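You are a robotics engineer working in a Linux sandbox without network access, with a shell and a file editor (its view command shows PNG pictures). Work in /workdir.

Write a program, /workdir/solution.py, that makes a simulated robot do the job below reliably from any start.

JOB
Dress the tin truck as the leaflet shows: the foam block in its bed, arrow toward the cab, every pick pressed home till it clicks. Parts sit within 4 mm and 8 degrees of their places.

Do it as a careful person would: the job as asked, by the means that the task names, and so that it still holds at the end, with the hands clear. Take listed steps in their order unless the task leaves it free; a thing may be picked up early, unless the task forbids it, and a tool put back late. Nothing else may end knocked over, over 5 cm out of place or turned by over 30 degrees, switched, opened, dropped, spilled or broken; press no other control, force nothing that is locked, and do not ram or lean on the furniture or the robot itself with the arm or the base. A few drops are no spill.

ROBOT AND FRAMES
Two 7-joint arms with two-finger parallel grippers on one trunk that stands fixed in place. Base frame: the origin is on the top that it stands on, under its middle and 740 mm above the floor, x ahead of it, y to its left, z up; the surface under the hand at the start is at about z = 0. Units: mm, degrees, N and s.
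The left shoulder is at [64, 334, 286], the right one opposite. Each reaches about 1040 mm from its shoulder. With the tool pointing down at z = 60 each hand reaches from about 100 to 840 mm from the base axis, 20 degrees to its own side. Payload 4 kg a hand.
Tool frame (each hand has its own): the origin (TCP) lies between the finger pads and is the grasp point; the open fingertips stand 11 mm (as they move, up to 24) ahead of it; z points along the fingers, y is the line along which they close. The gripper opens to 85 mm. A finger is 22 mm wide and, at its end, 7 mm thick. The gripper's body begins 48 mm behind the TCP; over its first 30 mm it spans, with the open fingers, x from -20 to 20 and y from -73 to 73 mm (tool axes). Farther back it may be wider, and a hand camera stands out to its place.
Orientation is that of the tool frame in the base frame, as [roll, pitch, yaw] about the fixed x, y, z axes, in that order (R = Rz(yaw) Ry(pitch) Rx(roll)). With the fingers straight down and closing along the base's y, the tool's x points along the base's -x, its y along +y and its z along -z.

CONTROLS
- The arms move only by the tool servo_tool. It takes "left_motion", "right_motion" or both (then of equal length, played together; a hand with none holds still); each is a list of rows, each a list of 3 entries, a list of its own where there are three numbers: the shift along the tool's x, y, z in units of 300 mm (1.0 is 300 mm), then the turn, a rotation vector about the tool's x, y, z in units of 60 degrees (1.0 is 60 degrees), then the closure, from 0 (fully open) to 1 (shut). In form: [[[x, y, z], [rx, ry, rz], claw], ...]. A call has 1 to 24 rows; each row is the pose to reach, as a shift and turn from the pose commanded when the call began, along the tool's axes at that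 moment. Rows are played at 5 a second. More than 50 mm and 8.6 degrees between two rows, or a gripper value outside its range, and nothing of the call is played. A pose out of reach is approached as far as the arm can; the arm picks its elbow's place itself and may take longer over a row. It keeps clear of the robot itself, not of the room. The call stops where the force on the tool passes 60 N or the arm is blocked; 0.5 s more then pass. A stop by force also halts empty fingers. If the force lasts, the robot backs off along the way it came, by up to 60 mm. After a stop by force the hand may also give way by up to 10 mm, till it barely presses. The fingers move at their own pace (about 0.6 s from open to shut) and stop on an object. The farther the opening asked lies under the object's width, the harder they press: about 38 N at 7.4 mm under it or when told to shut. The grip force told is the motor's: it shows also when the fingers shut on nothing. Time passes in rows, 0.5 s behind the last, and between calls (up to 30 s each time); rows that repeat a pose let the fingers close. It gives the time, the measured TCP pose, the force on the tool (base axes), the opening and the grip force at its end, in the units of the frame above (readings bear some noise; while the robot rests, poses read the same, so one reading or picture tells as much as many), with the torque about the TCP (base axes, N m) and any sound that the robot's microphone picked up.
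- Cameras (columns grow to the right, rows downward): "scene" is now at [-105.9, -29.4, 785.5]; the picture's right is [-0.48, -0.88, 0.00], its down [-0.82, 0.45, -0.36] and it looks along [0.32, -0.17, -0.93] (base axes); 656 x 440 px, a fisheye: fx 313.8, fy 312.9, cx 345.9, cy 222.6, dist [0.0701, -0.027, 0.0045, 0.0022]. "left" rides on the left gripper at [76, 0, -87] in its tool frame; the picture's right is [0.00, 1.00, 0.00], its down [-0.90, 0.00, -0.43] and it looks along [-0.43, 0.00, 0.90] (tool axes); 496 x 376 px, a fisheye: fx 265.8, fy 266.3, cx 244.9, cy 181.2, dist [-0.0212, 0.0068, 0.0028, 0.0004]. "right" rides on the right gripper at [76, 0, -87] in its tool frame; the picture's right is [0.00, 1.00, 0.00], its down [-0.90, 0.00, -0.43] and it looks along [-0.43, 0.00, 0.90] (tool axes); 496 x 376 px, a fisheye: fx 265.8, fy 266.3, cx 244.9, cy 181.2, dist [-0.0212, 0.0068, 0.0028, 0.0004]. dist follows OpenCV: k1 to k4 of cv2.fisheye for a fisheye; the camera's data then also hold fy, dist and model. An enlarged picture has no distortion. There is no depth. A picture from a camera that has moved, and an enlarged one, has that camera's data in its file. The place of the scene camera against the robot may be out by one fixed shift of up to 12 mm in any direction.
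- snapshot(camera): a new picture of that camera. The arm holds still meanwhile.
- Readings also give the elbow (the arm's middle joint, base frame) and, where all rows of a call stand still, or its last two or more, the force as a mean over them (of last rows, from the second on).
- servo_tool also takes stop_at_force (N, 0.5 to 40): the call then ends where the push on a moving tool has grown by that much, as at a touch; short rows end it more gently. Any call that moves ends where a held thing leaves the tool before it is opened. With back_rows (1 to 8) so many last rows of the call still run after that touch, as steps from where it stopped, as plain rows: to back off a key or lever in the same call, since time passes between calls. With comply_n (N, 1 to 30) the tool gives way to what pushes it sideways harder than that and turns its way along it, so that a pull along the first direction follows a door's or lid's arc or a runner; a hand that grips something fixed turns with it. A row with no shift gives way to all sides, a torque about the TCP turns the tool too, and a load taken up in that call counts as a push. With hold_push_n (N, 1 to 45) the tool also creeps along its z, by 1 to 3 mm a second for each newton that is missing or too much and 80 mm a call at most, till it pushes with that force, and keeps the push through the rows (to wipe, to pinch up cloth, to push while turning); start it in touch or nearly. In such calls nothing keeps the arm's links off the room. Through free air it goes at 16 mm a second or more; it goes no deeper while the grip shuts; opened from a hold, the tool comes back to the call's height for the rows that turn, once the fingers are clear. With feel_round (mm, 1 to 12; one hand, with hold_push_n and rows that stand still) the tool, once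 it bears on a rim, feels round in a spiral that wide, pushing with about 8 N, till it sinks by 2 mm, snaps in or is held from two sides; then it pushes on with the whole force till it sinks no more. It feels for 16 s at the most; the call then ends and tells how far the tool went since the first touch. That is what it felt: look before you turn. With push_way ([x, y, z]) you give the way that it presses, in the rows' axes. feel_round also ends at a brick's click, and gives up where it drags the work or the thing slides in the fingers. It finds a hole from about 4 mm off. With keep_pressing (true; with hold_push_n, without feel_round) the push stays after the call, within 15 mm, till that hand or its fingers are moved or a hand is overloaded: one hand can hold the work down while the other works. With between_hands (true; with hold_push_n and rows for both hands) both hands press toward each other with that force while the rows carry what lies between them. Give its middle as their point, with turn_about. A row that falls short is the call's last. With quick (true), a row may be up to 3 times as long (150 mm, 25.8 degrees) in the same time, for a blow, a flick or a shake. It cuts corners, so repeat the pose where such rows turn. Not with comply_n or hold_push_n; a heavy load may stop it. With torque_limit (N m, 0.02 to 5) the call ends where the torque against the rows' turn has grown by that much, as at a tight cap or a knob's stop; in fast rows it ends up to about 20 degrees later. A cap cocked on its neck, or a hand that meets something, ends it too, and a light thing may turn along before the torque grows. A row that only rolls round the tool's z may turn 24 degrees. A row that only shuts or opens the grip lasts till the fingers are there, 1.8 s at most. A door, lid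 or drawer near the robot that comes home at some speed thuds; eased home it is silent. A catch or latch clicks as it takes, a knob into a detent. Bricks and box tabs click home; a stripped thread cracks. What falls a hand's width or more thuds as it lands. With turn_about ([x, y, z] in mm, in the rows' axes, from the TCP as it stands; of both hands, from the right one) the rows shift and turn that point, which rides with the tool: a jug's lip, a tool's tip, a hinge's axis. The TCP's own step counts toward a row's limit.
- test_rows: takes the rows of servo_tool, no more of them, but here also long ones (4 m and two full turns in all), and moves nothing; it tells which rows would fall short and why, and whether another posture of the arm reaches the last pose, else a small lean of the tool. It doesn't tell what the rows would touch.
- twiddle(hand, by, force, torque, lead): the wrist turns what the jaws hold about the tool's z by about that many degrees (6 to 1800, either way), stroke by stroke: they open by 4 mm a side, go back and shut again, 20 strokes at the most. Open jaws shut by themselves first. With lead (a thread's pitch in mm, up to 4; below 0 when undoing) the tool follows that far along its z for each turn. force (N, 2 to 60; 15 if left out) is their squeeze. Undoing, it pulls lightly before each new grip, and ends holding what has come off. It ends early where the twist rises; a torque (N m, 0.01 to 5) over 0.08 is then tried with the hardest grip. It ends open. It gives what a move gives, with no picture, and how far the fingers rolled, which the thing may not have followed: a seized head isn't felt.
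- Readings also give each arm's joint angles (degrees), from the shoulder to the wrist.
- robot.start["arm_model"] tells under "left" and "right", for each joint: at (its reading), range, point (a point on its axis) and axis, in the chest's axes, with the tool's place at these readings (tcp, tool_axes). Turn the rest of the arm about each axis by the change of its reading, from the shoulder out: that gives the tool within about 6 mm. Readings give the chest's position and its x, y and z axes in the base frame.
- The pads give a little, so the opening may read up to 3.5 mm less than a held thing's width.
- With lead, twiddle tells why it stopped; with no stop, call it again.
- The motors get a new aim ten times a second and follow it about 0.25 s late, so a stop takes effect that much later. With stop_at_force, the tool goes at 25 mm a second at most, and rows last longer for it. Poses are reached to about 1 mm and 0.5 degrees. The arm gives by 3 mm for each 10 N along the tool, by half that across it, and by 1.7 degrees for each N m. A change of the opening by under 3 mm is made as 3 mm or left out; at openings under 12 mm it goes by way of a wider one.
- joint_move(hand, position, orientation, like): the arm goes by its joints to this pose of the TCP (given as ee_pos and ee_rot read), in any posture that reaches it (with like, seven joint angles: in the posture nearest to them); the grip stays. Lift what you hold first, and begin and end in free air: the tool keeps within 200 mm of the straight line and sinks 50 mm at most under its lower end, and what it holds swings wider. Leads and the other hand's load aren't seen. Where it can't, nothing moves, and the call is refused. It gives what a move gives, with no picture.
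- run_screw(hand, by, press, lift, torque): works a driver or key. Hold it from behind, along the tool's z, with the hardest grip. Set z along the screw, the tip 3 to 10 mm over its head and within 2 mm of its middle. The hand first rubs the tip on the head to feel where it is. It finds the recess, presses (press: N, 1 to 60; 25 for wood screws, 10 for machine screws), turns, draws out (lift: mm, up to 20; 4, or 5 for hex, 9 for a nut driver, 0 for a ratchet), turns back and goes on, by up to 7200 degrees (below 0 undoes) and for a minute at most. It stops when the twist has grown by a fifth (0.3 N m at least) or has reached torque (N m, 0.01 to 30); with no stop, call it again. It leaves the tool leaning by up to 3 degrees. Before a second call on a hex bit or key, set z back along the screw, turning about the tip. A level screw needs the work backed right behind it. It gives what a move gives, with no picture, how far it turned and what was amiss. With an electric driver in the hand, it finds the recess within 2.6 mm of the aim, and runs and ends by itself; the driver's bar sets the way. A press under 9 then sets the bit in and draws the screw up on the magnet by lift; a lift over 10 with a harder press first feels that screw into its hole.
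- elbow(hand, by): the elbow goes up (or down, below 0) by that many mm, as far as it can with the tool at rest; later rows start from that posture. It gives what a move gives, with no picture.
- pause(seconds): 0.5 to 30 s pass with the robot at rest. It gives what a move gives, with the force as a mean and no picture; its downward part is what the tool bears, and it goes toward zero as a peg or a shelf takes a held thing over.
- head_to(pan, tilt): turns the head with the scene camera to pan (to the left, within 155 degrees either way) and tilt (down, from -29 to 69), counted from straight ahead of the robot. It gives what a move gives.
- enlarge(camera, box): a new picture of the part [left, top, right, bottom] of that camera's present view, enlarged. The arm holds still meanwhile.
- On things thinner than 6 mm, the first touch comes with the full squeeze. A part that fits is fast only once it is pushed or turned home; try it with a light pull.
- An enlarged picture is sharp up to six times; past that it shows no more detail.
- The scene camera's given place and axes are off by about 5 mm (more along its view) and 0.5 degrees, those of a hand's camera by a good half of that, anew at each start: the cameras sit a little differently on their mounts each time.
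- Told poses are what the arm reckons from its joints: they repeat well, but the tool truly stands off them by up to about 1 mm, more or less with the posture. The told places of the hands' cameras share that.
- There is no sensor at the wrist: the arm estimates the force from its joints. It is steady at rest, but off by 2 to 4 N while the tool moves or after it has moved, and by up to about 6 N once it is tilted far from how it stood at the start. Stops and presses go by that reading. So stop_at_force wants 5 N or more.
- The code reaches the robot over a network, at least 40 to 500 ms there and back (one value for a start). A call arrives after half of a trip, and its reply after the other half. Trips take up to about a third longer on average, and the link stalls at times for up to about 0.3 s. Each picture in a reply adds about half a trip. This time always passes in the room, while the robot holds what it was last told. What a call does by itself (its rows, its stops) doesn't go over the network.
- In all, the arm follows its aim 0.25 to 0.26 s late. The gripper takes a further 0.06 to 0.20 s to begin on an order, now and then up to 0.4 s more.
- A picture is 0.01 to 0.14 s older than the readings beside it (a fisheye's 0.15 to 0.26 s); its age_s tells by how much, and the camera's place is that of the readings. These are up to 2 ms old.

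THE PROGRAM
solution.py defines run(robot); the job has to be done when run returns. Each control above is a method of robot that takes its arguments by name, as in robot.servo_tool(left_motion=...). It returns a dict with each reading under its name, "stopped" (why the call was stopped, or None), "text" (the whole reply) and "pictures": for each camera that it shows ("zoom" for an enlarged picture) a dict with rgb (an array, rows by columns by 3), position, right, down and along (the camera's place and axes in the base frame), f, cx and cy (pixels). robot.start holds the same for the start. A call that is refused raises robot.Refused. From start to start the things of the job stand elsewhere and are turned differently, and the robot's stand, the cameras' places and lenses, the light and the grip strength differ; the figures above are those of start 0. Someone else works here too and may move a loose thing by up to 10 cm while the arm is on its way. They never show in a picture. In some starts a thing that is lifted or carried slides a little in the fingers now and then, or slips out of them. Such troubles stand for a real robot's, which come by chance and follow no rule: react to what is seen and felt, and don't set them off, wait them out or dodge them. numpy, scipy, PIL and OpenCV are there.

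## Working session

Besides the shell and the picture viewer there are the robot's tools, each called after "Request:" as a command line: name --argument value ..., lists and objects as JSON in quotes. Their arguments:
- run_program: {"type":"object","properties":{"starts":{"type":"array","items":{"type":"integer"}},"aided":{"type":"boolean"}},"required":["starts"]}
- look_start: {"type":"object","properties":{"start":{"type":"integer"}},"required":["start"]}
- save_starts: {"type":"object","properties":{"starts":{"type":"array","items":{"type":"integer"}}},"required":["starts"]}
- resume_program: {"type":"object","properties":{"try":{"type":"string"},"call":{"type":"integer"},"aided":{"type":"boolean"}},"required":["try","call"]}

Start 0 reads:
time_s: 0.0
left_ee_pos: [459.2, -23.5, 399.4]
left_ee_rot: [180.0, 0.0, 179.9]
left_wrist_force: [0.0, 0.0, 0.0]
left_wrist_torque: [0.0, 0.0, 0.0]
left_finger_gap: 85.1
left_grasp_force: 0.0
left_joint angles: [42.8, 32.4, 3.5, 45.1, -1.9, 102.5, 139.8]
left_elbow: [229.1, 180.1, 641.2]
right_ee_pos: [481.4, -444.9, 330.0]
right_ee_rot: [-179.9, 0.1, 180.0]
right_wrist_force: [0.0, 0.0, 0.0]
right_wrist_torque: [0.0, 0.0, 0.0]
right_finger_gap: 85.1
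right_grasp_force: 0.0
right_joint angles: [27.2, 26.1, 67.1, 82.9, -24.0, 86.4, -140.8]
right_elbow: [234.1, -250.9, 660.9]
chest position: [-0.0, 0.0, 285.9]
chest axes: [[1.0, -0.0004, 0.0], [0.0004, 1.0, 0.0], [0.0, 0.0, 1.0]]
head pan, tilt: [-28.5, 68.8]
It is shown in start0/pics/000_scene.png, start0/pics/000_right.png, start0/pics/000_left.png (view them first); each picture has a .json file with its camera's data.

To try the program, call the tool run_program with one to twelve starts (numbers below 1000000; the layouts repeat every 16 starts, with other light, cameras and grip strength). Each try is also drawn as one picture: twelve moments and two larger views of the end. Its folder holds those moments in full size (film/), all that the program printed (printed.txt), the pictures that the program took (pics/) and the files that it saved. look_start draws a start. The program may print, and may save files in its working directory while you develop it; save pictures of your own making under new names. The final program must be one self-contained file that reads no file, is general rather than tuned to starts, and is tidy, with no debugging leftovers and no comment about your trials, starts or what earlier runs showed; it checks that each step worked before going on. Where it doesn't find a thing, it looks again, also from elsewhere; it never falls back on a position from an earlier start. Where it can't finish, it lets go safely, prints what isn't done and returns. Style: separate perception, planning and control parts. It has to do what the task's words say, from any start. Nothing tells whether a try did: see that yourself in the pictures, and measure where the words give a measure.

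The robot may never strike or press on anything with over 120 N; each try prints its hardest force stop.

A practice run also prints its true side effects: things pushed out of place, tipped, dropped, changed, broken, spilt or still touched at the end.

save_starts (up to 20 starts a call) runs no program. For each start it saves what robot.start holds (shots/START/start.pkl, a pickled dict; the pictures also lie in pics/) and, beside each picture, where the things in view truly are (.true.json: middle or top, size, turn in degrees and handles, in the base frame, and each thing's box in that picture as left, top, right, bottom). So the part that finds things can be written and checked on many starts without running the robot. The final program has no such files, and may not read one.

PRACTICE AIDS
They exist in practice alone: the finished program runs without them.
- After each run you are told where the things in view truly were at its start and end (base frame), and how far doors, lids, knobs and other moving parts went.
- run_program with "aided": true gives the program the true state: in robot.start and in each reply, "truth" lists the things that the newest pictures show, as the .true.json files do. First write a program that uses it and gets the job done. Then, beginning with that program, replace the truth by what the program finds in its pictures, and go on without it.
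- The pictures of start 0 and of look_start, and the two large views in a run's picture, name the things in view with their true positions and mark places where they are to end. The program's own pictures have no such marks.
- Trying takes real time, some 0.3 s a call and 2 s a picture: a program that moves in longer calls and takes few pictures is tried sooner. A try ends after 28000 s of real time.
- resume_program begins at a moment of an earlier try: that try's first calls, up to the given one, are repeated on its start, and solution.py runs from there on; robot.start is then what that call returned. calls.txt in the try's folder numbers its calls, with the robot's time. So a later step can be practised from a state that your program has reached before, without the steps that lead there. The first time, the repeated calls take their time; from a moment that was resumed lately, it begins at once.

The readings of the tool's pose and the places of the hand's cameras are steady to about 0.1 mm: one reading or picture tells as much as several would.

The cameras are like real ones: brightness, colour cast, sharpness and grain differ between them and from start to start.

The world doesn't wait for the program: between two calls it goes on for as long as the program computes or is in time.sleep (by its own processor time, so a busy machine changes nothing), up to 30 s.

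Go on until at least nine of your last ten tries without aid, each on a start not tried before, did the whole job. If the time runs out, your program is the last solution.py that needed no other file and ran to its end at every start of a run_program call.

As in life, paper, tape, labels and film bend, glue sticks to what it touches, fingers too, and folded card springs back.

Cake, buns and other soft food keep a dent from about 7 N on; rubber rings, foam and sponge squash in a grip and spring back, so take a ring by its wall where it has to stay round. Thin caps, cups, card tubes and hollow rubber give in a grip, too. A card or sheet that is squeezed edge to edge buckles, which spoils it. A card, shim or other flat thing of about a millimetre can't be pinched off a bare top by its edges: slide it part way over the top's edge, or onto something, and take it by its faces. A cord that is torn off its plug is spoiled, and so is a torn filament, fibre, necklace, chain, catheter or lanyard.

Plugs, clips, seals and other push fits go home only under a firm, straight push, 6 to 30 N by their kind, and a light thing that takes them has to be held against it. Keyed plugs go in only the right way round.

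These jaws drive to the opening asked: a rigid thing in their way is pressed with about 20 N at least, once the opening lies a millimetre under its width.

```bash
cd /workdir; ls -laR . | head -50; for f in start0/pics/*.json; do echo $f; cat $f; echo; done; nproc; python3 -c "import cv2, scipy, numpy; print(cv2.__version__, scipy.__version__, numpy.__version__)"
```

```text
.:
total 16
drwxr-xr-x  4 agent agent 4096 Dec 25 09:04 .
drwxr-xr-x 22 root  root  4096 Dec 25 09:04 ..
drwxr-xr-x  2 agent agent 4096 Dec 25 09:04 pics
drwxr-xr-x  3 agent agent 4096 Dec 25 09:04 start0

./pics:
total 8
drwxr-xr-x 2 agent agent 4096 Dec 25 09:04 .
drwxr-xr-x 4 agent agent 4096 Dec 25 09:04 ..

./start0:
total 12
drwxr-xr-x 3 agent agent 4096 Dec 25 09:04 .
drwxr-xr-x 4 agent agent 4096 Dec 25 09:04 ..
drwxr-xr-x 2 agent agent 4096 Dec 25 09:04 pics

./start0/pics:
total 976
drwxr-xr-x 2 agent agent   4096 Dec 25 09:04 .
drwxr-xr-x 3 agent agent   4096 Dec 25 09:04 ..
-rw-r--r-- 1 agent agent    269 Jan  1  1970 000_left.json
-rw-r--r-- 1 agent agent 300217 Jan  1  1970 000_left.png
-rw-r--r-- 1 agent agent    271 Jan  1  1970 000_right.json
-rw-r--r-- 1 agent agent 305830 Jan  1  1970 000_right.png
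-rw-r--r-- 1 agent agent    270 Jan  1  1970 000_scene.json
-rw-r--r-- 1 agent agent 365597 Jan  1  1970 000_scene.png
start0/pics/000_left.json
{"position": [382.6, -23.6, 486.7], "right": [0.0003, 1.0, -0.0001], "down": [0.9027, -0.0003, 0.4303], "along": [0.4303, -0.0002, -0.9027], "f": 265.8, "cx": 244.9, "cy": 181.2, "fy": 266.3, "dist": [-0.0212, 0.0068, 0.0028, 0.0004], "model": "fisheye", "age_s": 0.23}
start0/pics/000_right.json
{"position": [404.7, -444.7, 416.7], "right": [-0.0009, 1.0, -0.0007], "down": [0.9018, 0.0012, 0.4323], "along": [0.4323, -0.0002, -0.9018], "f": 265.8, "cx": 244.9, "cy": 181.2, "fy": 266.3, "dist": [-0.0212, 0.0068, 0.0028, 0.0004], "model": "fisheye", "age_s": 0.196}
start0/pics/000_scene.json
{"position": [-105.9, -29.4, 785.5], "right": [-0.478, -0.8784, 0.0], "down": [-0.8187, 0.4455, -0.3624], "along": [0.3183, -0.1732, -0.932], "f": 313.8, "cx": 345.9, "cy": 222.6, "fy": 312.9, "dist": [0.0701, -0.027, 0.0045, 0.0022], "model": "fisheye", "age_s": 0.219}
2
4.12.0 1.16.1 2.3.5
```

View /workdir/start0/pics/000_scene.png

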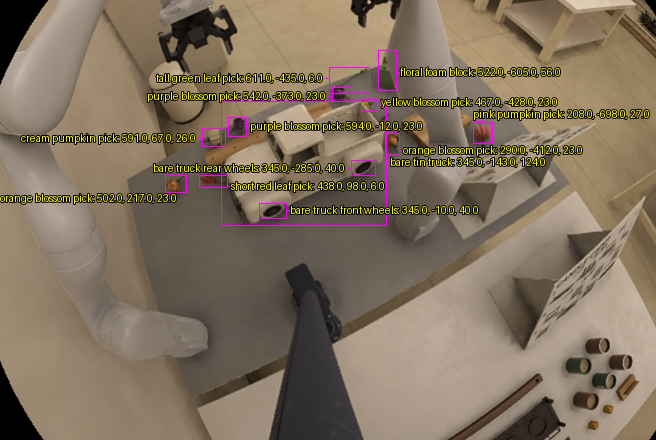

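View /workdir/start0/pics/000_right.png

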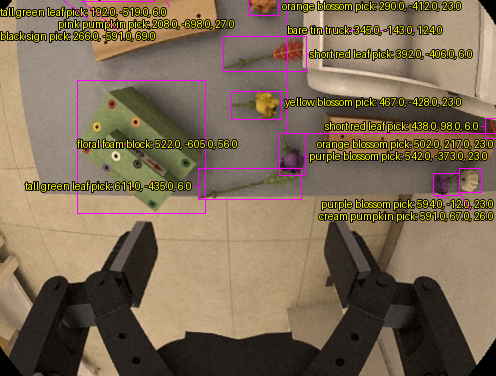

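View /workdir/start0/pics/000_left.png

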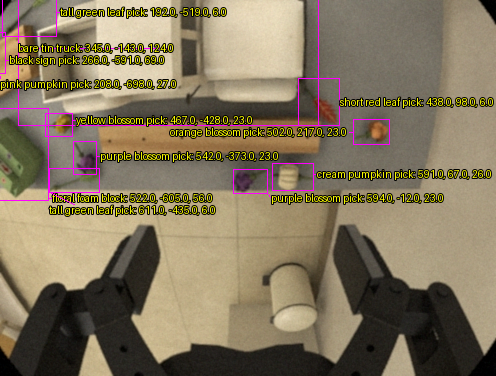

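Request:
save_starts --starts '[0,1,2,3,4,5,6,7,8,9,10,11,12,13,14,15]'

```text
shots/0: start.pkl, pics/000_scene.true.json, pics/000_right.true.json, pics/000_left.true.json
shots/1: start.pkl, pics/000_scene.true.json, pics/000_right.true.json, pics/000_left.true.json
shots/2: start.pkl, pics/000_scene.true.json, pics/000_right.true.json, pics/000_left.true.json
shots/3: start.pkl, pics/000_scene.true.json, pics/000_right.true.json, pics/000_left.true.json
shots/4: start.pkl, pics/000_scene.true.json, pics/000_right.true.json, pics/000_left.true.json
shots/5: start.pkl, pics/000_scene.true.json, pics/000_right.true.json, pics/000_left.true.json
shots/6: start.pkl, pics/000_scene.true.json, pics/000_right.true.json, pics/000_left.true.json
shots/7: start.pkl, pics/000_scene.true.json, pics/000_right.true.json, pics/000_left.true.json
shots/8: start.pkl, pics/000_scene.true.json, pics/000_right.true.json, pics/000_left.true.json
shots/9: start.pkl, pics/000_scene.true.json, pics/000_right.true.json, pics/000_left.true.json
shots/10: start.pkl, pics/000_scene.true.json, pics/000_right.true.json, pics/000_left.true.json
shots/11: start.pkl, pics/000_scene.true.json, pics/000_right.true.json, pics/000_left.true.json
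shots/12: start.pkl, pics/000_scene.true.json, pics/000_right.true.json, pics/000_left.true.json
shots/13: start.pkl, pics/000_scene.true.json, pics/000_right.true.json, pics/000_left.true.json
shots/14: start.pkl, pics/000_scene.true.json, pics/000_right.true.json, pics/000_left.true.json
shots/15: start.pkl, pics/000_scene.true.json, pics/000_right.true.json, pics/000_left.true.json
```

```bash
cd /workdir; ls -R shots/0; cat shots/0/pics/000_scene.true.json; echo; cat shots/0/pics/000_right.true.json; python3 -c "
import pickle
s=pickle.load(open('shots/0/start.pkl','rb'))
for k,v in s.items():
    if k=='pictures':
        for c,p in v.items(): print(c,{a:(b if a!='rgb' else b.shape) for a,b in p.items()})
    else: print(k,':',v)
"
```

```text
shots/0:
pics
start.pkl

shots/0/pics:
000_left.json
000_left.png
000_left.true.json
000_right.json
000_right.png
000_right.true.json
000_scene.json
000_scene.png
000_scene.true.json
{"time_s": 0.0, "things": [{"name": "bare tin truck", "centre": [345.0, -143.0, 124.0], "size": [435.0, 187.0, 180.0], "yaw": 90.0, "tilt": 0, "foot_top_z": [34.0, 214.0], "box": [221, 101, 386, 225]}, {"name": "floral foam block", "centre": [522.0, -605.0, 56.0], "size": [162.0, 107.0, 112.0], "yaw": 48.0, "tilt": 0, "foot_top_z": [0.0, 112.0], "box": [378, 50, 396, 90]}, {"name": "orange blossom pick", "centre": [290.0, -412.0, 23.0], "size": [45.0, 45.0, 70.0], "yaw": 167.0, "tilt": 90, "foot_top_z": [0.0, 45.0], "box": [385, 133, 399, 154]}, {"name": "orange blossom pick", "centre": [502.0, 217.0, 23.0], "size": [45.0, 45.0, 70.0], "yaw": -72.0, "tilt": 90, "foot_top_z": [0.0, 45.0], "box": [165, 175, 186, 192]}, {"name": "purple blossom pick", "centre": [542.0, -373.0, 23.0], "size": [45.0, 45.0, 70.0], "yaw": -157.0, "tilt": 90, "foot_top_z":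 [0.0, 45.0], "box": [332, 87, 351, 101]}, {"name": "purple blossom pick", "centre": [594.0, -12.0, 23.0], "size": [45.0, 45.0, 70.0], "yaw": 119.0, "tilt": 90, "foot_top_z": [0.0, 45.0], "box": [228, 117, 246, 136]}, {"name": "yellow blossom pick", "centre": [467.0, -428.0, 23.0], "size": [45.0, 45.0, 70.0], "yaw": -90.0, "tilt": 90, "foot_top_z": [0.0, 45.0], "box": [361, 99, 377, 111]}, {"name": "short red leaf pick", "centre": [392.0, -406.0, 6.0], "size": [43.0, 14.0, 144.0], "yaw": -165.0, "tilt": 92, "foot_top_z": [-4.0, 15.0]}, {"name": "short red leaf pick", "centre": [438.0, 98.0, 6.0], "size": [43.0, 14.0, 144.0], "yaw": 136.0, "tilt": 92, "foot_top_z": [-4.0, 15.0], "box": [199, 175, 227, 187]}, {"name": "tall green leaf pick", "centre": [192.0, -519.0, 6.0], "size": [43.0, 14.0, 186.0], "yaw": -160.0, "tilt": 91, "foot_top_z": [-3.0, 15.0]}, {"name": "tall green leaf pick", "centre": [611.0, -435.0, 6.0], "size": [43.0, 14.0, 186.0], "yaw": -166.0, "tilt": 91, "foot_top_z": [-3.0, 15.0], "box": [329, 67, 369, 93]}, {"name": "pink pumpkin pick", "centre": [208.0, -698.0, 27.0], "size": [56.0, 56.0, 82.0], "yaw": -115.0, "tilt": 84, "foot_top_z": [-16.0, 71.0], "box": [473, 122, 492, 143]}, {"name": "cream pumpkin pick", "centre": [591.0, 67.0, 26.0], "size": [50.0, 50.0, 77.0], "yaw": -93.0, "tilt": 96, "foot_top_z": [-3.0, 55.0], "box": [202, 128, 225, 146]}, {"name": "black sign pick", "centre": [266.0, -591.0, 69.0], "size": [66.0, 9.0, 118.0], "yaw": 98.0, "tilt": 0, "foot_top_z": [10.0, 128.0]}, {"name": "bare truck rear wheels", "centre": [345.0, -285.0, 40.0], "moves": "turns", "axis": [-1.0, 0.0, 0.0], "pivot": [345.0, -285.0, 40.0], "now": -0.0, "shut_open": [0.0, 360.0], "box": [351, 160, 375, 175]}, {"name": "bare truck front wheels", "centre": [345.0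, -10.0, 40.0], "moves": "turns", "axis": [-1.0, 0.0, 0.0], "pivot": [345.0, -10.0, 40.0], "now": -0.0, "shut_open": [0.0, 360.0], "box": [259, 203, 286, 218]}]}
{"time_s": 0.0, "things": [{"name": "bare tin truck", "centre": [345.0, -143.0, 124.0], "size": [435.0, 187.0, 180.0], "yaw": 90.0, "tilt": 0, "foot_top_z": [34.0, 214.0], "box": [287, -70, 541, 133]}, {"name": "floral foam block", "centre": [522.0, -605.0, 56.0], "size": [162.0, 107.0, 112.0], "yaw": 48.0, "tilt": 0, "foot_top_z": [0.0, 112.0], "box": [77, 80, 205, 213]}, {"name": "orange blossom pick", "centre": [290.0, -412.0, 23.0], "size": [45.0, 45.0, 70.0], "yaw": 167.0, "tilt": 90, "foot_top_z": [0.0, 45.0], "box": [248, -30, 278, 15]}, {"name": "orange blossom pick", "centre": [502.0, 217.0, 23.0], "size": [45.0, 45.0, 70.0], "yaw": -72.0, "tilt": 90, "foot_top_z": [0.0, 45.0], "box": [503, 134, 524, 156]}, {"name": "purple blossom pick", "centre": [542.0, -373.0, 23.0], "size": [45.0, 45.0, 70.0], "yaw": -157.0, "tilt": 90, "foot_top_z": [0.0, 45.0], "box": [279, 133, 305, 175]}, {"name": "purple blossom pick", "centre": [594.0, -12.0, 23.0], "size": [45.0, 45.0, 70.0], "yaw": 119.0, "tilt": 90, "foot_top_z": [0.0, 45.0], "box": [433, 173, 459, 195]}, {"name": "yellow blossom pick", "centre": [467.0, -428.0, 23.0], "size": [45.0, 45.0, 70.0], "yaw": -90.0, "tilt": 90, "foot_top_z": [0.0, 45.0], "box": [231, 91, 281, 119]}, {"name": "short red leaf pick", "centre": [392.0, -406.0, 6.0], "size": [43.0, 14.0, 144.0], "yaw": -165.0, "tilt": 92, "foot_top_z": [-4.0, 15.0], "box": [223, 36, 306, 71]}, {"name": "short red leaf pick", "centre": [438.0, 98.0, 6.0], "size": [43.0, 14.0, 144.0], "yaw": 136.0, "tilt": 92, "foot_top_z": [-4.0, 15.0], "box": [485, 118, 498, 138]}, {"name": "tall green leaf pick", "centre":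 [192.0, -519.0, 6.0], "size": [43.0, 14.0, 186.0], "yaw": -160.0, "tilt": 91, "foot_top_z": [-3.0, 15.0], "box": [147, -80, 253, -36]}, {"name": "tall green leaf pick", "centre": [611.0, -435.0, 6.0], "size": [43.0, 14.0, 186.0], "yaw": -166.0, "tilt": 91, "foot_top_z": [-3.0, 15.0], "box": [198, 168, 301, 199]}, {"name": "pink pumpkin pick", "centre": [208.0, -698.0, 27.0], "size": [56.0, 56.0, 82.0], "yaw": -115.0, "tilt": 84, "foot_top_z": [-16.0, 71.0], "box": [58, -62, 116, -4]}, {"name": "cream pumpkin pick", "centre": [591.0, 67.0, 26.0], "size": [50.0, 50.0, 77.0], "yaw": -93.0, "tilt": 96, "foot_top_z": [-3.0, 55.0], "box": [459, 168, 481, 192]}, {"name": "black sign pick", "centre": [266.0, -591.0, 69.0], "size": [66.0, 9.0, 118.0], "yaw": 98.0, "tilt": 0, "foot_top_z": [10.0, 128.0], "box": [82, -48, 154, 1]}, {"name": "bare truck rear wheels", "centre": [345.0, -285.0, 40.0], "moves": "turns", "axis": [-1.0, 0.0, 0.0], "pivot": [345.0, -285.0, 40.0], "now": -0.0, "shut_open": [0.0, 360.0]}, {"name": "bare truck front wheels", "centre": [345.0, -10.0, 40.0], "moves": "turns", "axis": [-1.0, 0.0, 0.0], "pivot": [345.0, -10.0, 40.0], "now": -0.0, "shut_open": [0.0, 360.0]}]}stopped : None
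text : time_s: 0.0
left_ee_pos: [459.2, -23.5, 399.4]
left_ee_rot: [180.0, 0.0, 179.9]
left_wrist_force: [0.0, 0.0, 0.0]
left_wrist_torque: [0.0, 0.0, 0.0]
left_finger_gap: 85.1
left_grasp_force: 0.0
left_joint angles: [42.8, 32.4, 3.5, 45.1, -1.9, 102.5, 139.8]
left_elbow: [229.1, 180.1, 641.2]
right_ee_pos: [481.4, -444.9, 330.0]
right_ee_rot: [-179.9, 0.1, 180.0]
right_wrist_force: [0.0, 0.0, 0.0]
right_wrist_torque: [0.0, 0.0, 0.0]
right_finger_gap: 85.1
right_grasp_force: 0.0
right_joint angles: [27.2, 26.1, 67.1, 82.9, -24.0, 86.4, -140.8]
right_elbow: [234.1, -250.9, 660.9]
chest position: [-0.0, 0.0, 285.9]
chest axes: [[1.0, -0.0004, 0.0], [0.0004, 1.0, 0.0], [0.0, 0.0, 1.0]]
head pan, tilt: [-28.5, 68.8]
time_s : 0.0
left_ee_pos : [459.2, -23.5, 399.4]
left_ee_rot : [180.0, 0.0, 179.9]
left_wrist_force : [0.0, 0.0, 0.0]
left_wrist_torque : [0.0, 0.0, 0.0]
left_finger_gap : 85.1
left_grasp_force : 0.0
left_joint angles : [42.8, 32.4, 3.5, 45.1, -1.9, 102.5, 139.8]
left_elbow : [229.1, 180.1, 641.2]
right_ee_pos : [481.4, -444.9, 330.0]
right_ee_rot : [-179.9, 0.1, 180.0]
right_wrist_force : [0.0, 0.0, 0.0]
right_wrist_torque : [0.0, 0.0, 0.0]
right_finger_gap : 85.1
right_grasp_force : 0.0
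right_joint angles : [27.2, 26.1, 67.1, 82.9, -24.0, 86.4, -140.8]
right_elbow : [234.1, -250.9, 660.9]
chest position : [-0.0, 0.0, 285.9]
chest axes : [[1.0, -0.0004, 0.0], [0.0004, 1.0, 0.0], [0.0, 0.0, 1.0]]
head pan, tilt : [-28.5, 68.8]
scene {'position': array([-105.9,  -29.4,  785.5]), 'right': array([-0.478 , -0.8784,  0.    ]), 'down': array([-0.8187,  0.4455, -0.3624]), 'along': array([ 0.3183, -0.1732, -0.932 ]), 'f': 313.8, 'cx': 345.9, 'cy': 222.6, 'fy': 312.9, 'dist': array([ 0.0701, -0.027 ,  0.0045,  0.0022]), 'model': 'fisheye', 'age_s': 0.219, 'rgb': (440, 656, 3)}
right {'position': array([ 404.7, -444.7,  416.7]), 'right': array([-9.e-04,  1.e+00, -7.e-04]), 'down': array([0.9018, 0.0012, 0.4323]), 'along': array([ 4.323e-01, -2.000e-04, -9.018e-01]), 'f': 265.8, 'cx': 244.9, 'cy': 181.2, 'fy': 266.3, 'dist': array([-0.0212,  0.0068,  0.0028,  0.0004]), 'model': 'fisheye', 'age_s': 0.196, 'rgb': (376, 496, 3)}
left {'position': array([382.6, -23.6, 486.7]), 'right': array([ 3.e-04,  1.e+00, -1.e-04]), 'down': array([ 9.027e-01, -3.000e-04,  4.303e-01]), 'along': array([ 4.303e-01, -2.000e-04, -9.027e-01]), 'f': 265.8, 'cx': 244.9, 'cy': 181.2, 'fy': 266.3, 'dist': array([-0.0212,  0.0068,  0.0028,  0.0004]), 'model': 'fisheye', 'age_s': 0.23, 'rgb': (376, 496, 3)}
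arm_model : {'left': {'at': [42.79, 32.4, 3.48, 45.1, -1.94, 102.53, 139.76], 'range': [[-175.0, 175.0], [-126.0, 126.0], [-175.0, 175.0], [2.0, 145.0], [-175.0, 175.0], [-117.0, 117.0], [-175.0, 175.0]], 'point': [[60.0, 330.0, -128.3], [63.7, 333.9, 0.0], [150.7, 262.0, 177.7], [229.4, 180.6, 355.1], [380.5, 44.2, 400.1], [459.3, -22.8, 423.1], [459.2, -23.0, 255.7]], 'axis': [[0.0, 0.0, -1.0], [0.6793, 0.7339, 0.0], [0.3933, -0.364, 0.8443], [0.6404, 0.7673, 0.0325], [0.7449, -0.6309, 0.2171], [0.6464, 0.763, -0.0005], [-0.0002, -0.0006, -1.0]], 'slides': [False, False, False, False, False, False, False], 'tcp': [459.2, -23.1, 113.6], 'tool_axes': [[-1.0, 0.0006, 0.0002], [0.0006, 1.0, -0.0006], [-0.0002, -0.0006, -1.0]]}, 'right': {'at': [27.19, 26.13, 67.09, 82.95, -23.99, 86.44, -140.83], 'range': [[-175.0, 175.0], [-126.0, 126.0], [-175.0, 175.0], [2.0, 145.0], [-175.0, 175.0], [-117.0, 117.0], [-175.0, 175.0]], 'point': [[60.0, -330.0, -128.3], [62.5, -334.8, 0.0], [147.8, -298.1, 188.9], [233.7, -251.2, 375.2], [398.7, -377.9, 360.2], [480.8, -444.5, 353.8], [481.2, -444.5, 186.4]], 'axis': [[0.0, 0.0, 1.0], [-0.4569, 0.8895, 0.0], [-0.3917, -0.2012, -0.8978], [0.5578, 0.7241, -0.4056], [-0.7743, 0.63, 0.0599], [0.6311, 0.7757, 0.0003], [-0.0019, 0.0011, 1.0]], 'slides': [False, False, False, False, False, False, False], 'tcp': [481.5, -444.7, 44.3], 'tool_axes': [[-1.0, -0.0006, -0.0019], [-0.0006, 1.0, -0.0011], [0.0019, -0.0011, -1.0]]}}
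```

Request:
look_start --start 1

```text
time_s: 0.0
left_ee_pos: [543.6, 11.8, 351.0]
left_ee_rot: [-180.0, 0.0, 180.0]
left_wrist_force: [0.0, 0.0, 0.0]
left_wrist_torque: [0.0, 0.0, 0.0]
left_finger_gap: 85.2
left_grasp_force: 0.0
left_joint angles: [30.8, 39.9, -6.9, 40.9, 4.5, 99.3, 144.6]
left_elbow: [294.0, 196.9, 609.1]
right_ee_pos: [88.5, -675.3, 397.5]
right_ee_rot: [-179.9, 0.0, 179.9]
right_wrist_force: [0.0, 0.0, 0.0]
right_wrist_torque: [0.0, 0.0, 0.0]
right_finger_gap: 85.2
right_grasp_force: 0.0
right_joint angles: [-77.6, 4.1, 8.6, 85.6, -0.6, 90.2, -93.9]
right_elbow: [61.1, -361.9, 705.1]
chest position: [0.1, -0.1, 285.8]
chest axes: [[1.0, -0.0004, 0.0], [0.0004, 1.0, 0.0], [0.0, 0.0, 1.0]]
head pan, tilt: [-33.3, 68.8]
pictures: runs/002_start1/pics/000_scene.png, runs/002_start1/pics/000_right.png, runs/002_start1/pics/000_left.png
```

```bash
cd /workdir; mkdir -p tmp; python3 -c "
import cv2,numpy as np
for g in range(4):
    rows=[]
    for r in range(2):
        rows.append(np.hstack([cv2.resize(cv2.imread(f'shots/{g*4+r*2+c}/pics/000_scene.png'),None,fx=1.4,fy=1.4,interpolation=cv2.INTER_CUBIC) for c in range(2)]))
    cv2.imwrite(f'tmp/sc{g}.png',np.vstack(rows))
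"
python3 -c "
import json,pickle
for s in range(16):
    d={}
    for c in ['scene','left','right']:
        for t in json.load(open(f'shots/{s}/pics/000_{c}.true.json'))['things']:
            d[(t['name'],tuple(t['centre']))]=t
    st=pickle.load(open(f'shots/{s}/start.pkl','rb'))
    print('START',s,st['left_ee_pos'],st['right_ee_pos'],st['head pan, tilt'],st['chest position'])
    for t in d.values():
        if 'size' in t: print('   ',t['name'],t['centre'],t['size'],t['yaw'],t['tilt'])
"
```

```text
START 0 [459.2, -23.5, 399.4] [481.4, -444.9, 330.0] [-28.5, 68.8] [-0.0, 0.0, 285.9]
    bare tin truck [345.0, -143.0, 124.0] [435.0, 187.0, 180.0] 90.0 0
    floral foam block [522.0, -605.0, 56.0] [162.0, 107.0, 112.0] 48.0 0
    orange blossom pick [290.0, -412.0, 23.0] [45.0, 45.0, 70.0] 167.0 90
    orange blossom pick [502.0, 217.0, 23.0] [45.0, 45.0, 70.0] -72.0 90
    purple blossom pick [542.0, -373.0, 23.0] [45.0, 45.0, 70.0] -157.0 90
    purple blossom pick [594.0, -12.0, 23.0] [45.0, 45.0, 70.0] 119.0 90
    yellow blossom pick [467.0, -428.0, 23.0] [45.0, 45.0, 70.0] -90.0 90
    short red leaf pick [392.0, -406.0, 6.0] [43.0, 14.0, 144.0] -165.0 92
    short red leaf pick [438.0, 98.0, 6.0] [43.0, 14.0, 144.0] 136.0 92
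    tall green leaf pick [192.0, -519.0, 6.0] [43.0, 14.0, 186.0] -160.0 91
    tall green leaf pick [611.0, -435.0, 6.0] [43.0, 14.0, 186.0] -166.0 91
    pink pumpkin pick [208.0, -698.0, 27.0] [56.0, 56.0, 82.0] -115.0 84
    cream pumpkin pick [591.0, 67.0, 26.0] [50.0, 50.0, 77.0] -93.0 96
    black sign pick [266.0, -591.0, 69.0] [66.0, 9.0, 118.0] 98.0 0
START 1 [543.6, 11.8, 351.0] [88.5, -675.3, 397.5] [-33.3, 68.8] [0.1, -0.1, 285.8]
    bare tin truck [245.0, -143.0, 124.0] [435.0, 187.0, 180.0] 90.0 0
    floral foam block [458.0, -562.0, 56.0] [162.0, 107.0, 112.0] 73.0 0
    orange blossom pick [488.0, -116.0, 23.0] [45.0, 45.0, 70.0] -79.0 90
    orange blossom pick [503.0, 16.0, 23.0] [45.0, 45.0, 70.0] 145.0 90
    purple blossom pick [339.0, -616.0, 23.0] [45.0, 45.0, 70.0] 21.0 90
    purple blossom pick [502.0, -353.0, 23.0] [45.0, 45.0, 70.0] 61.0 90
    yellow blossom pick [392.0, -356.0, 23.0] [45.0, 45.0, 70.0] -5.0 90
    short red leaf pick [119.0, -557.0, 6.0] [43.0, 14.0, 144.0] -161.0 92
    short red leaf pick [402.0, 256.0, 6.0] [43.0, 14.0, 144.0] -36.0 92
    tall green leaf pick [213.0, -531.0, 43.0] [43.0, 14.0, 186.0] -134.0 88
    tall green leaf pick [148.0, -634.0, 6.0] [43.0, 14.0, 186.0] 179.0 91
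    pink pumpkin pick [134.0, -487.0, 28.0] [56.0, 56.0, 82.0] -9.0 96
    cream pumpkin pick [392.0, 161.0, 26.0] [50.0, 50.0, 77.0] 49.0 96
    black sign pick [197.0, -550.0, 69.0] [66.0, 9.0, 118.0] 90.0 0
    truck leaflet [-67.0, -643.0, 133.0] [420.0, 193.0, 265.0] 92.0 0
    long pick rack [410.0, -100.0, 17.0] [420.0, 60.0, 34.0] 90.0 0
START 2 [368.3, 76.7, 403.8] [240.7, -624.1, 336.1] [-32.8, 55.9] [-0.0, -0.0, 285.8]
    bare tin truck [295.0, -143.0, 124.0] [435.0, 187.0, 180.0] 90.0 0
    floral foam block [476.0, -478.0, 56.0] [162.0, 107.0, 112.0] -93.0 0
    orange blossom pick [491.0, -356.0, 16.0] [45.0, 45.0, 70.0] -69.0 65
    orange blossom pick [498.0, 234.0, 23.0] [45.0, 45.0, 70.0] 160.0 90
    purple blossom pick [462.0, -629.0, 23.0] [45.0, 45.0, 70.0] 49.0 90
    purple blossom pick [528.0, -230.0, 23.0] [45.0, 45.0, 70.0] -63.0 90
    yellow blossom pick [529.0, -92.0, 23.0] [45.0, 45.0, 70.0] 59.0 90
    short red leaf pick [314.0, -408.0, 6.0] [43.0, 14.0, 144.0] 97.0 92
    short red leaf pick [307.0, 195.0, 6.0] [43.0, 14.0, 144.0] 117.0 92
    tall green leaf pick [243.0, -659.0, 6.0] [43.0, 14.0, 186.0] -103.0 91
    tall green leaf pick [249.0, -429.0, 6.0] [43.0, 14.0, 186.0] 91.0 91
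    pink pumpkin pick [161.0, -493.0, 27.0] [56.0, 56.0, 82.0] 77.0 84
    cream pumpkin pick [544.0, 35.0, 26.0] [50.0, 50.0, 77.0] -180.0 96
    black sign pick [255.0, -549.0, 69.0] [66.0, 9.0, 118.0] 88.0 0
    square pick rack [292.0, -550.0, 17.0] [200.0, 125.0, 34.0] 88.0 0
    truck leaflet [-4.0, -640.0, 133.0] [420.0, 193.0, 265.0] 90.0 0
START 3 [457.4, -48.7, 406.9] [436.0, -466.3, 413.0] [-31.4, 64.9] [0.2, -0.1, 285.7]
    bare tin truck [245.0, -142.0, 124.0] [435.0, 187.0, 180.0] 90.0 0
    floral foam block [454.0, -539.0, 56.0] [162.0, 107.0, 112.0] -112.0 0
    orange blossom pick [409.0, -316.0, 34.0] [45.0, 45.0, 70.0] 11.0 12
    orange blossom pick [481.0, 26.0, 23.0] [45.0, 45.0, 70.0] -99.0 90
    purple blossom pick [119.0, -694.0, 23.0] [45.0, 45.0, 70.0] 133.0 90
    purple blossom pick [226.0, 145.0, 23.0] [45.0, 45.0, 70.0] -23.0 90
    yellow blossom pick [471.0, -262.0, 32.0] [45.0, 45.0, 70.0] -130.0 135
    short red leaf pick [120.0, -568.0, 6.0] [43.0, 14.0, 144.0] -44.0 92
    short red leaf pick [500.0, -129.0, 6.0] [43.0, 14.0, 144.0] -18.0 92
    tall green leaf pick [385.0, -387.0, 6.0] [43.0, 14.0, 186.0] -127.0 91
    tall green leaf pick [281.0, -380.0, 6.0] [43.0, 14.0, 186.0] -149.0 91
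    pink pumpkin pick [122.0, -485.0, 27.0] [56.0, 56.0, 82.0] 137.0 84
    cream pumpkin pick [501.0, -320.0, 26.0] [50.0, 50.0, 77.0] -133.0 96
    black sign pick [197.0, -550.0, 69.0] [66.0, 9.0, 118.0] 90.0 0
    long pick rack [410.0, -100.0, 17.0] [420.0, 60.0, 34.0] 90.0 0
START 4 [453.1, -75.7, 412.8] [168.6, -662.2, 317.9] [-12.9, 56.7] [-0.0, -0.1, 285.5]
    bare tin truck [295.0, -142.0, 124.0] [435.0, 187.0, 180.0] 90.0 0
    floral foam block [426.0, -489.0, 56.0] [162.0, 107.0, 112.0] 85.0 0
    orange blossom pick [543.0, -27.0, 23.0] [45.0, 45.0, 70.0] -84.0 90
    orange blossom pick [560.0, -129.0, 23.0] [45.0, 45.0, 70.0] -139.0 90
    purple blossom pick [150.0, -561.0, 23.0] [45.0, 45.0, 70.0] -118.0 90
    purple blossom pick [317.0, 153.0, 23.0] [45.0, 45.0, 70.0] 80.0 90
    yellow blossom pick [555.0, -253.0, 23.0] [45.0, 45.0, 70.0] 42.0 90
    short red leaf pick [417.0, -656.0, 6.0] [43.0, 14.0, 144.0] 29.0 92
    short red leaf pick [471.0, 179.0, 6.0] [43.0, 14.0, 144.0] -83.0 92
    tall green leaf pick [206.0, -686.0, 6.0] [43.0, 14.0, 186.0] -96.0 91
    tall green leaf pick [432.0, -329.0, 6.0] [43.0, 14.0, 186.0] 88.0 91
    pink pumpkin pick [258.0, -721.0, 27.0] [56.0, 56.0, 82.0] 101.0 84
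    cream pumpkin pick [551.0, -391.0, 26.0] [50.0, 50.0, 77.0] 122.0 96
    black sign pick [247.0, -550.0, 69.0] [66.0, 9.0, 118.0] 90.0 0
    truck leaflet [-10.0, -649.0, 133.0] [420.0, 193.0, 265.0] 90.0 0
    square pick rack [285.0, -550.0, 17.0] [200.0, 125.0, 34.0] 90.0 0
START 5 [458.6, 28.9, 421.1] [418.5, -404.0, 335.8] [-35.8, 64.9] [-0.0, -0.1, 285.7]
    bare tin truck [247.0, -160.0, 124.0] [435.0, 187.0, 180.0] 90.0 0
    floral foam block [508.0, -574.0, 56.0] [162.0, 107.0, 112.0] -4.0 0
    orange blossom pick [380.0, -394.0, 23.0] [45.0, 45.0, 70.0] -2.0 90
    orange blossom pick [579.0, -113.0, 23.0] [45.0, 45.0, 70.0] 62.0 90
    purple blossom pick [544.0, -359.0, 23.0] [45.0, 45.0, 70.0] -171.0 90
    purple blossom pick [481.0, 239.0, 23.0] [45.0, 45.0, 70.0] -41.0 90
    yellow blossom pick [567.0, -224.0, 23.0] [45.0, 45.0, 70.0] 115.0 90
    short red leaf pick [245.0, -755.0, 6.0] [43.0, 14.0, 144.0] -52.0 92
    short red leaf pick [329.0, 122.0, 6.0] [43.0, 14.0, 144.0] 101.0 92
    tall green leaf pick [210.0, -535.0, 6.0] [43.0, 14.0, 186.0] 164.0 91
    tall green leaf pick [595.0, -426.0, 5.0] [43.0, 14.0, 186.0] 58.0 92
    pink pumpkin pick [372.0, -550.0, 51.0] [56.0, 56.0, 82.0] 90.0 0
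    cream pumpkin pick [597.0, 59.0, 26.0] [50.0, 50.0, 77.0] -5.0 96
    black sign pick [297.0, -550.0, 69.0] [66.0, 9.0, 118.0] 90.0 0
    square pick rack [335.0, -550.0, 17.0] [200.0, 125.0, 34.0] 90.0 0
START 6 [458.7, 38.1, 392.0] [335.7, -314.7, 393.7] [-41.5, 50.2] [-0.1, 0.1, 285.9]
    bare tin truck [345.0, -102.0, 124.0] [435.0, 187.0, 180.0] 91.0 0
    floral foam block [529.0, -515.0, 56.0] [162.0, 107.0, 112.0] -67.0 0
    orange blossom pick [509.0, -359.0, 23.0] [45.0, 45.0, 70.0] -70.0 90
    orange blossom pick [584.0, -104.0, 23.0] [45.0, 45.0, 70.0] 88.0 90
    purple blossom pick [221.0, -550.0, 23.0] [45.0, 45.0, 70.0] 179.0 90
    purple blossom pick [586.0, -248.0, 23.0] [45.0, 45.0, 70.0] 56.0 90
    yellow blossom pick [492.0, -202.0, 41.0] [45.0, 45.0, 70.0] 89.0 0
    short red leaf pick [239.0, -676.0, 6.0] [43.0, 14.0, 144.0] 34.0 92
    short red leaf pick [520.0, 241.0, 6.0] [43.0, 14.0, 144.0] -39.0 92
    tall green leaf pick [404.0, -643.0, 6.0] [43.0, 14.0, 186.0] -14.0 91
    tall green leaf pick [245.0, -423.0, 6.0] [43.0, 14.0, 186.0] -48.0 91
    pink pumpkin pick [380.0, -366.0, 27.0] [56.0, 56.0, 82.0] -171.0 84
    cream pumpkin pick [607.0, 1.0, 26.0] [50.0, 50.0, 77.0] 132.0 96
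    black sign pick [308.0, -511.0, 69.0] [66.0, 9.0, 118.0] 91.0 0
START 7 [452.7, -83.1, 333.0] [378.1, -500.4, 342.1] [-22.5, 57.7] [0.0, 0.0, 285.7]
    bare tin truck [245.0, -142.0, 124.0] [435.0, 187.0, 180.0] 90.0 0
    floral foam block [447.0, -495.0, 56.0] [162.0, 107.0, 112.0] 93.0 0
    orange blossom pick [406.0, -263.0, 41.0] [45.0, 45.0, 70.0] 92.0 0
    orange blossom pick [495.0, -181.0, 23.0] [45.0, 45.0, 70.0] 32.0 90
    purple blossom pick [338.0, -891.0, 33.0] [45.0, 45.0, 70.0] 155.0 136
    purple blossom pick [486.0, 17.0, 23.0] [45.0, 45.0, 70.0] 11.0 90
    yellow blossom pick [278.0, -402.0, 23.0] [45.0, 45.0, 70.0] 95.0 90
    short red leaf pick [397.0, -342.0, 6.0] [43.0, 14.0, 144.0] 46.0 92
    short red leaf pick [415.0, 152.0, 6.0] [43.0, 14.0, 144.0] 66.0 92
    tall green leaf pick [382.0, -676.0, 6.0] [43.0, 14.0, 186.0] -5.0 91
    tall green leaf pick [487.0, -305.0, 6.0] [43.0, 14.0, 186.0] -158.0 91
    pink pumpkin pick [151.0, -715.0, 27.0] [56.0, 56.0, 82.0] -89.0 84
    cream pumpkin pick [451.0, -104.0, 24.0] [50.0, 50.0, 77.0] 50.0 84
    black sign pick [197.0, -550.0, 69.0] [66.0, 9.0, 118.0] 90.0 0
    long pick rack [400.0, -76.0, 17.0] [420.0, 60.0, 34.0] 92.0 0
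    square pick rack [235.0, -550.0, 17.0] [200.0, 125.0, 34.0] 90.0 0
START 8 [453.7, -78.4, 334.7] [397.1, -452.4, 391.7] [-48.4, 68.8] [0.0, 0.1, 285.8]
    bare tin truck [245.0, -142.0, 124.0] [435.0, 187.0, 180.0] 90.0 0
    floral foam block [440.0, -533.0, 56.0] [162.0, 107.0, 112.0] 73.0 0
    orange blossom pick [493.0, -333.0, 23.0] [45.0, 45.0, 70.0] 95.0 90
    orange blossom pick [251.0, 144.0, 23.0] [45.0, 45.0, 70.0] 9.0 90
    purple blossom pick [421.0, -356.0, 23.0] [45.0, 45.0, 70.0] 25.0 90
    purple blossom pick [504.0, -142.0, 23.0] [45.0, 45.0, 70.0] -61.0 90
    yellow blossom pick [507.0, -239.0, 23.0] [45.0, 45.0, 70.0] -154.0 90
    short red leaf pick [206.0, -398.0, 6.0] [43.0, 14.0, 144.0] 58.0 92
    short red leaf pick [375.0, -60.0, 32.0] [43.0, 14.0, 144.0] -146.0 119
    tall green leaf pick [163.0, -733.0, 6.0] [43.0, 14.0, 186.0] -147.0 91
    tall green leaf pick [321.0, -705.0, 6.0] [43.0, 14.0, 186.0] 83.0 91
    pink pumpkin pick [103.0, -534.0, 27.0] [56.0, 56.0, 82.0] -136.0 84
    cream pumpkin pick [410.0, -138.0, 49.0] [50.0, 50.0, 77.0] 90.0 0
    black sign pick [212.0, -541.0, 69.0] [66.0, 9.0, 118.0] 82.0 0
    long pick rack [410.0, -100.0, 17.0] [420.0, 60.0, 34.0] 90.0 0
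START 9 [459.3, 11.8, 408.9] [329.5, -321.0, 423.2] [-46.0, 59.4] [0.1, -0.1, 285.8]
    bare tin truck [345.0, -143.0, 124.0] [435.0, 187.0, 180.0] 90.0 0
    floral foam block [536.0, -540.0, 56.0] [162.0, 107.0, 112.0] 160.0 0
    orange blossom pick [585.0, -76.0, 23.0] [45.0, 45.0, 70.0] 169.0 90
    orange blossom pick [578.0, 129.0, 23.0] [45.0, 45.0, 70.0] -118.0 90
    purple blossom pick [244.0, -589.0, 23.0] [45.0, 45.0, 70.0] -96.0 90
    purple blossom pick [435.0, 203.0, 23.0] [45.0, 45.0, 70.0] 116.0 90
    yellow blossom pick [530.0, -398.0, 23.0] [45.0, 45.0, 70.0] 107.0 90
    short red leaf pick [476.0, -746.0, 6.0] [43.0, 14.0, 144.0] -97.0 92
    short red leaf pick [585.0, 27.0, 6.0] [43.0, 14.0, 144.0] -159.0 92
    tall green leaf pick [252.0, -163.0, 6.0] [43.0, 14.0, 186.0] -35.0 91
    tall green leaf pick [366.0, -373.0, 89.0] [43.0, 14.0, 186.0] 16.0 16
    pink pumpkin pick [295.0, -690.0, 27.0] [56.0, 56.0, 82.0] 137.0 84
    cream pumpkin pick [597.0, -167.0, 26.0] [50.0, 50.0, 77.0] -51.0 96
    black sign pick [313.0, -504.0, 69.0] [66.0, 9.0, 118.0] 92.0 0
START 10 [540.9, -55.0, 296.7] [381.9, -447.4, 341.2] [-21.8, 42.2] [-0.2, -0.2, 285.6]
    bare tin truck [345.0, -143.0, 124.0] [435.0, 187.0, 180.0] 90.0 0
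    floral foam block [536.0, -519.0, 56.0] [162.0, 107.0, 112.0] 103.0 0
    orange blossom pick [622.0, -203.0, 23.0] [45.0, 45.0, 70.0] -87.0 90
    orange blossom pick [487.0, 202.0, 23.0] [45.0, 45.0, 70.0] 99.0 90
    purple blossom pick [189.0, -396.0, 23.0] [45.0, 45.0, 70.0] -146.0 90
    purple blossom pick [564.0, -165.0, 23.0] [45.0, 45.0, 70.0] 87.0 90
    yellow blossom pick [550.0, -366.0, 23.0] [45.0, 45.0, 70.0] -35.0 90
    short red leaf pick [198.0, -716.0, 6.0] [43.0, 14.0, 144.0] 143.0 92
    short red leaf pick [447.0, -94.0, 53.0] [43.0, 14.0, 144.0] 36.0 43
    tall green leaf pick [364.0, -745.0, 6.0] [43.0, 14.0, 186.0] 50.0 91
    tall green leaf pick [442.0, -693.0, 6.0] [43.0, 14.0, 186.0] 115.0 91
    pink pumpkin pick [357.0, -413.0, 33.0] [56.0, 56.0, 82.0] 85.0 137
    cream pumpkin pick [574.0, -28.0, 27.0] [50.0, 50.0, 77.0] -39.0 104
    black sign pick [297.0, -550.0, 69.0] [66.0, 9.0, 118.0] 90.0 0
    long pick rack [510.0, -100.0, 17.0] [420.0, 60.0, 34.0] 90.0 0
START 11 [422.3, 181.9, 337.9] [422.6, -179.6, 354.5] [-37.2, 68.8] [-0.0, 0.0, 285.7]
    bare tin truck [295.0, -93.0, 124.0] [435.0, 187.0, 180.0] 90.0 0
    floral foam block [488.0, -568.0, 56.0] [162.0, 107.0, 112.0] -95.0 0
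    orange blossom pick [558.0, -71.0, 23.0] [45.0, 45.0, 70.0] 149.0 90
    orange blossom pick [446.0, 276.0, 23.0] [45.0, 45.0, 70.0] -162.0 90
    purple blossom pick [549.0, -317.0, 23.0] [45.0, 45.0, 70.0] 64.0 90
    purple blossom pick [558.0, -175.0, 23.0] [45.0, 45.0, 70.0] 166.0 90
    yellow blossom pick [494.0, -25.0, 41.0] [45.0, 45.0, 70.0] 82.0 3
    short red leaf pick [381.0, -585.0, 6.0] [43.0, 14.0, 144.0] 173.0 92
    short red leaf pick [387.0, 254.0, 6.0] [43.0, 14.0, 144.0] 83.0 92
    tall green leaf pick [413.0, -344.0, 6.0] [43.0, 14.0, 186.0] -39.0 91
    tall green leaf pick [237.0, -647.0, 6.0] [43.0, 14.0, 186.0] 71.0 91
    pink pumpkin pick [158.0, -399.0, 23.0] [56.0, 56.0, 82.0] -15.0 57
    cream pumpkin pick [529.0, 81.0, 26.0] [50.0, 50.0, 77.0] -150.0 96
    black sign pick [211.0, -456.0, 69.0] [66.0, 9.0, 118.0] 92.0 0
START 12 [539.1, -69.4, 297.2] [171.2, -662.4, 394.9] [-13.2, 63.0] [0.1, 0.1, 285.9]
    bare tin truck [245.0, -142.0, 124.0] [435.0, 187.0, 180.0] 90.0 0
    floral foam block [374.0, -508.0, 56.0] [162.0, 107.0, 112.0] 94.0 0
    orange blossom pick [363.0, -405.0, 32.0] [45.0, 45.0, 70.0] 175.0 135
    orange blossom pick [511.0, -174.0, 23.0] [45.0, 45.0, 70.0] -179.0 90
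    purple blossom pick [338.0, -649.0, 23.0] [45.0, 45.0, 70.0] -147.0 90
    purple blossom pick [402.0, 161.0, 23.0] [45.0, 45.0, 70.0] 90.0 90
    yellow blossom pick [483.0, -363.0, 23.0] [45.0, 45.0, 70.0] 97.0 90
    short red leaf pick [115.0, -539.0, 6.0] [43.0, 14.0, 144.0] 173.0 92
    short red leaf pick [411.0, 231.0, 6.0] [43.0, 14.0, 144.0] 84.0 92
    tall green leaf pick [194.0, -707.0, 6.0] [43.0, 14.0, 186.0] 40.0 91
    tall green leaf pick [377.0, -384.0, 6.0] [43.0, 14.0, 186.0] -101.0 91
    pink pumpkin pick [189.0, -443.0, 51.0] [56.0, 56.0, 82.0] 102.0 7
    cream pumpkin pick [526.0, -78.0, 31.0] [50.0, 50.0, 77.0] 18.0 137
    black sign pick [197.0, -550.0, 69.0] [66.0, 9.0, 118.0] 90.0 0
    long pick rack [410.0, -100.0, 17.0] [420.0, 60.0, 34.0] 90.0 0
    truck leaflet [-54.0, -640.0, 133.0] [420.0, 193.0, 265.0] 90.0 0
START 13 [359.0, 114.7, 368.1] [401.9, -223.7, 337.1] [-49.5, 68.8] [-0.1, 0.1, 285.7]
    bare tin truck [295.0, -93.0, 124.0] [435.0, 187.0, 180.0] 90.0 0
    floral foam block [420.0, -421.0, 56.0] [162.0, 107.0, 112.0] -89.0 0
    orange blossom pick [271.0, -361.0, 23.0] [45.0, 45.0, 70.0] -161.0 90
    orange blossom pick [370.0, 221.0, 23.0] [45.0, 45.0, 70.0] 59.0 90
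    purple blossom pick [541.0, -382.0, 23.0] [45.0, 45.0, 70.0] -20.0 90
    purple blossom pick [550.0, 102.0, 23.0] [45.0, 45.0, 70.0] -152.0 90
    yellow blossom pick [526.0, -253.0, 23.0] [45.0, 45.0, 70.0] -121.0 90
    short red leaf pick [422.0, -605.0, 6.0] [43.0, 14.0, 144.0] 97.0 92
    short red leaf pick [440.0, 54.0, 78.0] [43.0, 14.0, 144.0] 47.0 0
    tall green leaf pick [18.0, -149.0, 6.0] [43.0, 14.0, 186.0] 44.0 91
    tall green leaf pick [228.0, -670.0, 6.0] [43.0, 14.0, 186.0] -104.0 91
    pink pumpkin pick [154.0, -629.0, 27.0] [56.0, 56.0, 82.0] -119.0 84
    cream pumpkin pick [510.0, -52.0, 26.0] [50.0, 50.0, 77.0] 145.0 96
    black sign pick [247.0, -500.0, 69.0] [66.0, 9.0, 118.0] 90.0 0
START 14 [453.5, 74.3, 347.5] [343.1, -305.9, 394.3] [-19.7, 58.8] [0.1, 0.1, 285.7]
    bare tin truck [345.0, -143.0, 124.0] [435.0, 187.0, 180.0] 90.0 0
    floral foam block [518.0, -527.0, 56.0] [162.0, 107.0, 112.0] -139.0 0
    orange blossom pick [553.0, -363.0, 23.0] [45.0, 45.0, 70.0] -8.0 90
    orange blossom pick [515.0, 184.0, 23.0] [45.0, 45.0, 70.0] 140.0 90
    purple blossom pick [261.0, -701.0, 23.0] [45.0, 45.0, 70.0] -95.0 90
    purple blossom pick [593.0, -161.0, 23.0] [45.0, 45.0, 70.0] 4.0 90
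    yellow blossom pick [587.0, -7.0, 23.0] [45.0, 45.0, 70.0] -78.0 90
    short red leaf pick [461.0, -82.0, 6.0] [43.0, 14.0, 144.0] -176.0 92
    tall green leaf pick [297.0, -475.0, 99.0] [43.0, 14.0, 186.0] 14.0 0
    tall green leaf pick [217.0, -639.0, 6.0] [43.0, 14.0, 186.0] -11.0 91
    pink pumpkin pick [360.0, -696.0, 27.0] [56.0, 56.0, 82.0] 3.0 84
    cream pumpkin pick [589.0, -275.0, 26.0] [50.0, 50.0, 77.0] 112.0 96
    black sign pick [297.0, -550.0, 69.0] [66.0, 9.0, 118.0] 90.0 0
    long pick rack [510.0, -100.0, 17.0] [420.0, 60.0, 34.0] 90.0 0
START 15 [454.0, -74.2, 361.2] [170.8, -662.4, 386.3] [-18.2, 68.8] [-0.0, 0.1, 285.8]
    bare tin truck [295.0, -143.0, 124.0] [435.0, 187.0, 180.0] 90.0 0
    floral foam block [416.0, -474.0, 56.0] [162.0, 107.0, 112.0] 177.0 0
    orange blossom pick [473.0, -654.0, 23.0] [45.0, 45.0, 70.0] -136.0 90
    orange blossom pick [550.0, -131.0, 23.0] [45.0, 45.0, 70.0] 70.0 90
    purple blossom pick [286.0, -416.0, 23.0] [45.0, 45.0, 70.0] 5.0 90
    purple blossom pick [528.0, -294.0, 23.0] [45.0, 45.0, 70.0] 131.0 90
    yellow blossom pick [453.0, -351.0, 23.0] [45.0, 45.0, 70.0] -42.0 90
    short red leaf pick [274.0, -659.0, 78.0] [43.0, 14.0, 144.0] 91.0 0
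    short red leaf pick [515.0, 34.0, 6.0] [43.0, 14.0, 144.0] -160.0 92
    tall green leaf pick [323.0, -728.0, 6.0] [43.0, 14.0, 186.0] -110.0 91
    tall green leaf pick [195.0, -398.0, 6.0] [43.0, 14.0, 186.0] 27.0 91
    pink pumpkin pick [249.0, -733.0, 28.0] [56.0, 56.0, 82.0] 31.0 96
    cream pumpkin pick [538.0, 222.0, 26.0] [50.0, 50.0, 77.0] -89.0 96
    black sign pick [197.0, -586.0, 69.0] [66.0, 9.0, 118.0] 91.0 0
    truck leaflet [25.0, -656.0, 133.0] [420.0, 193.0, 265.0] 93.0 0
    long pick rack [441.0, -24.0, 17.0] [420.0, 60.0, 34.0] 90.0 0
```

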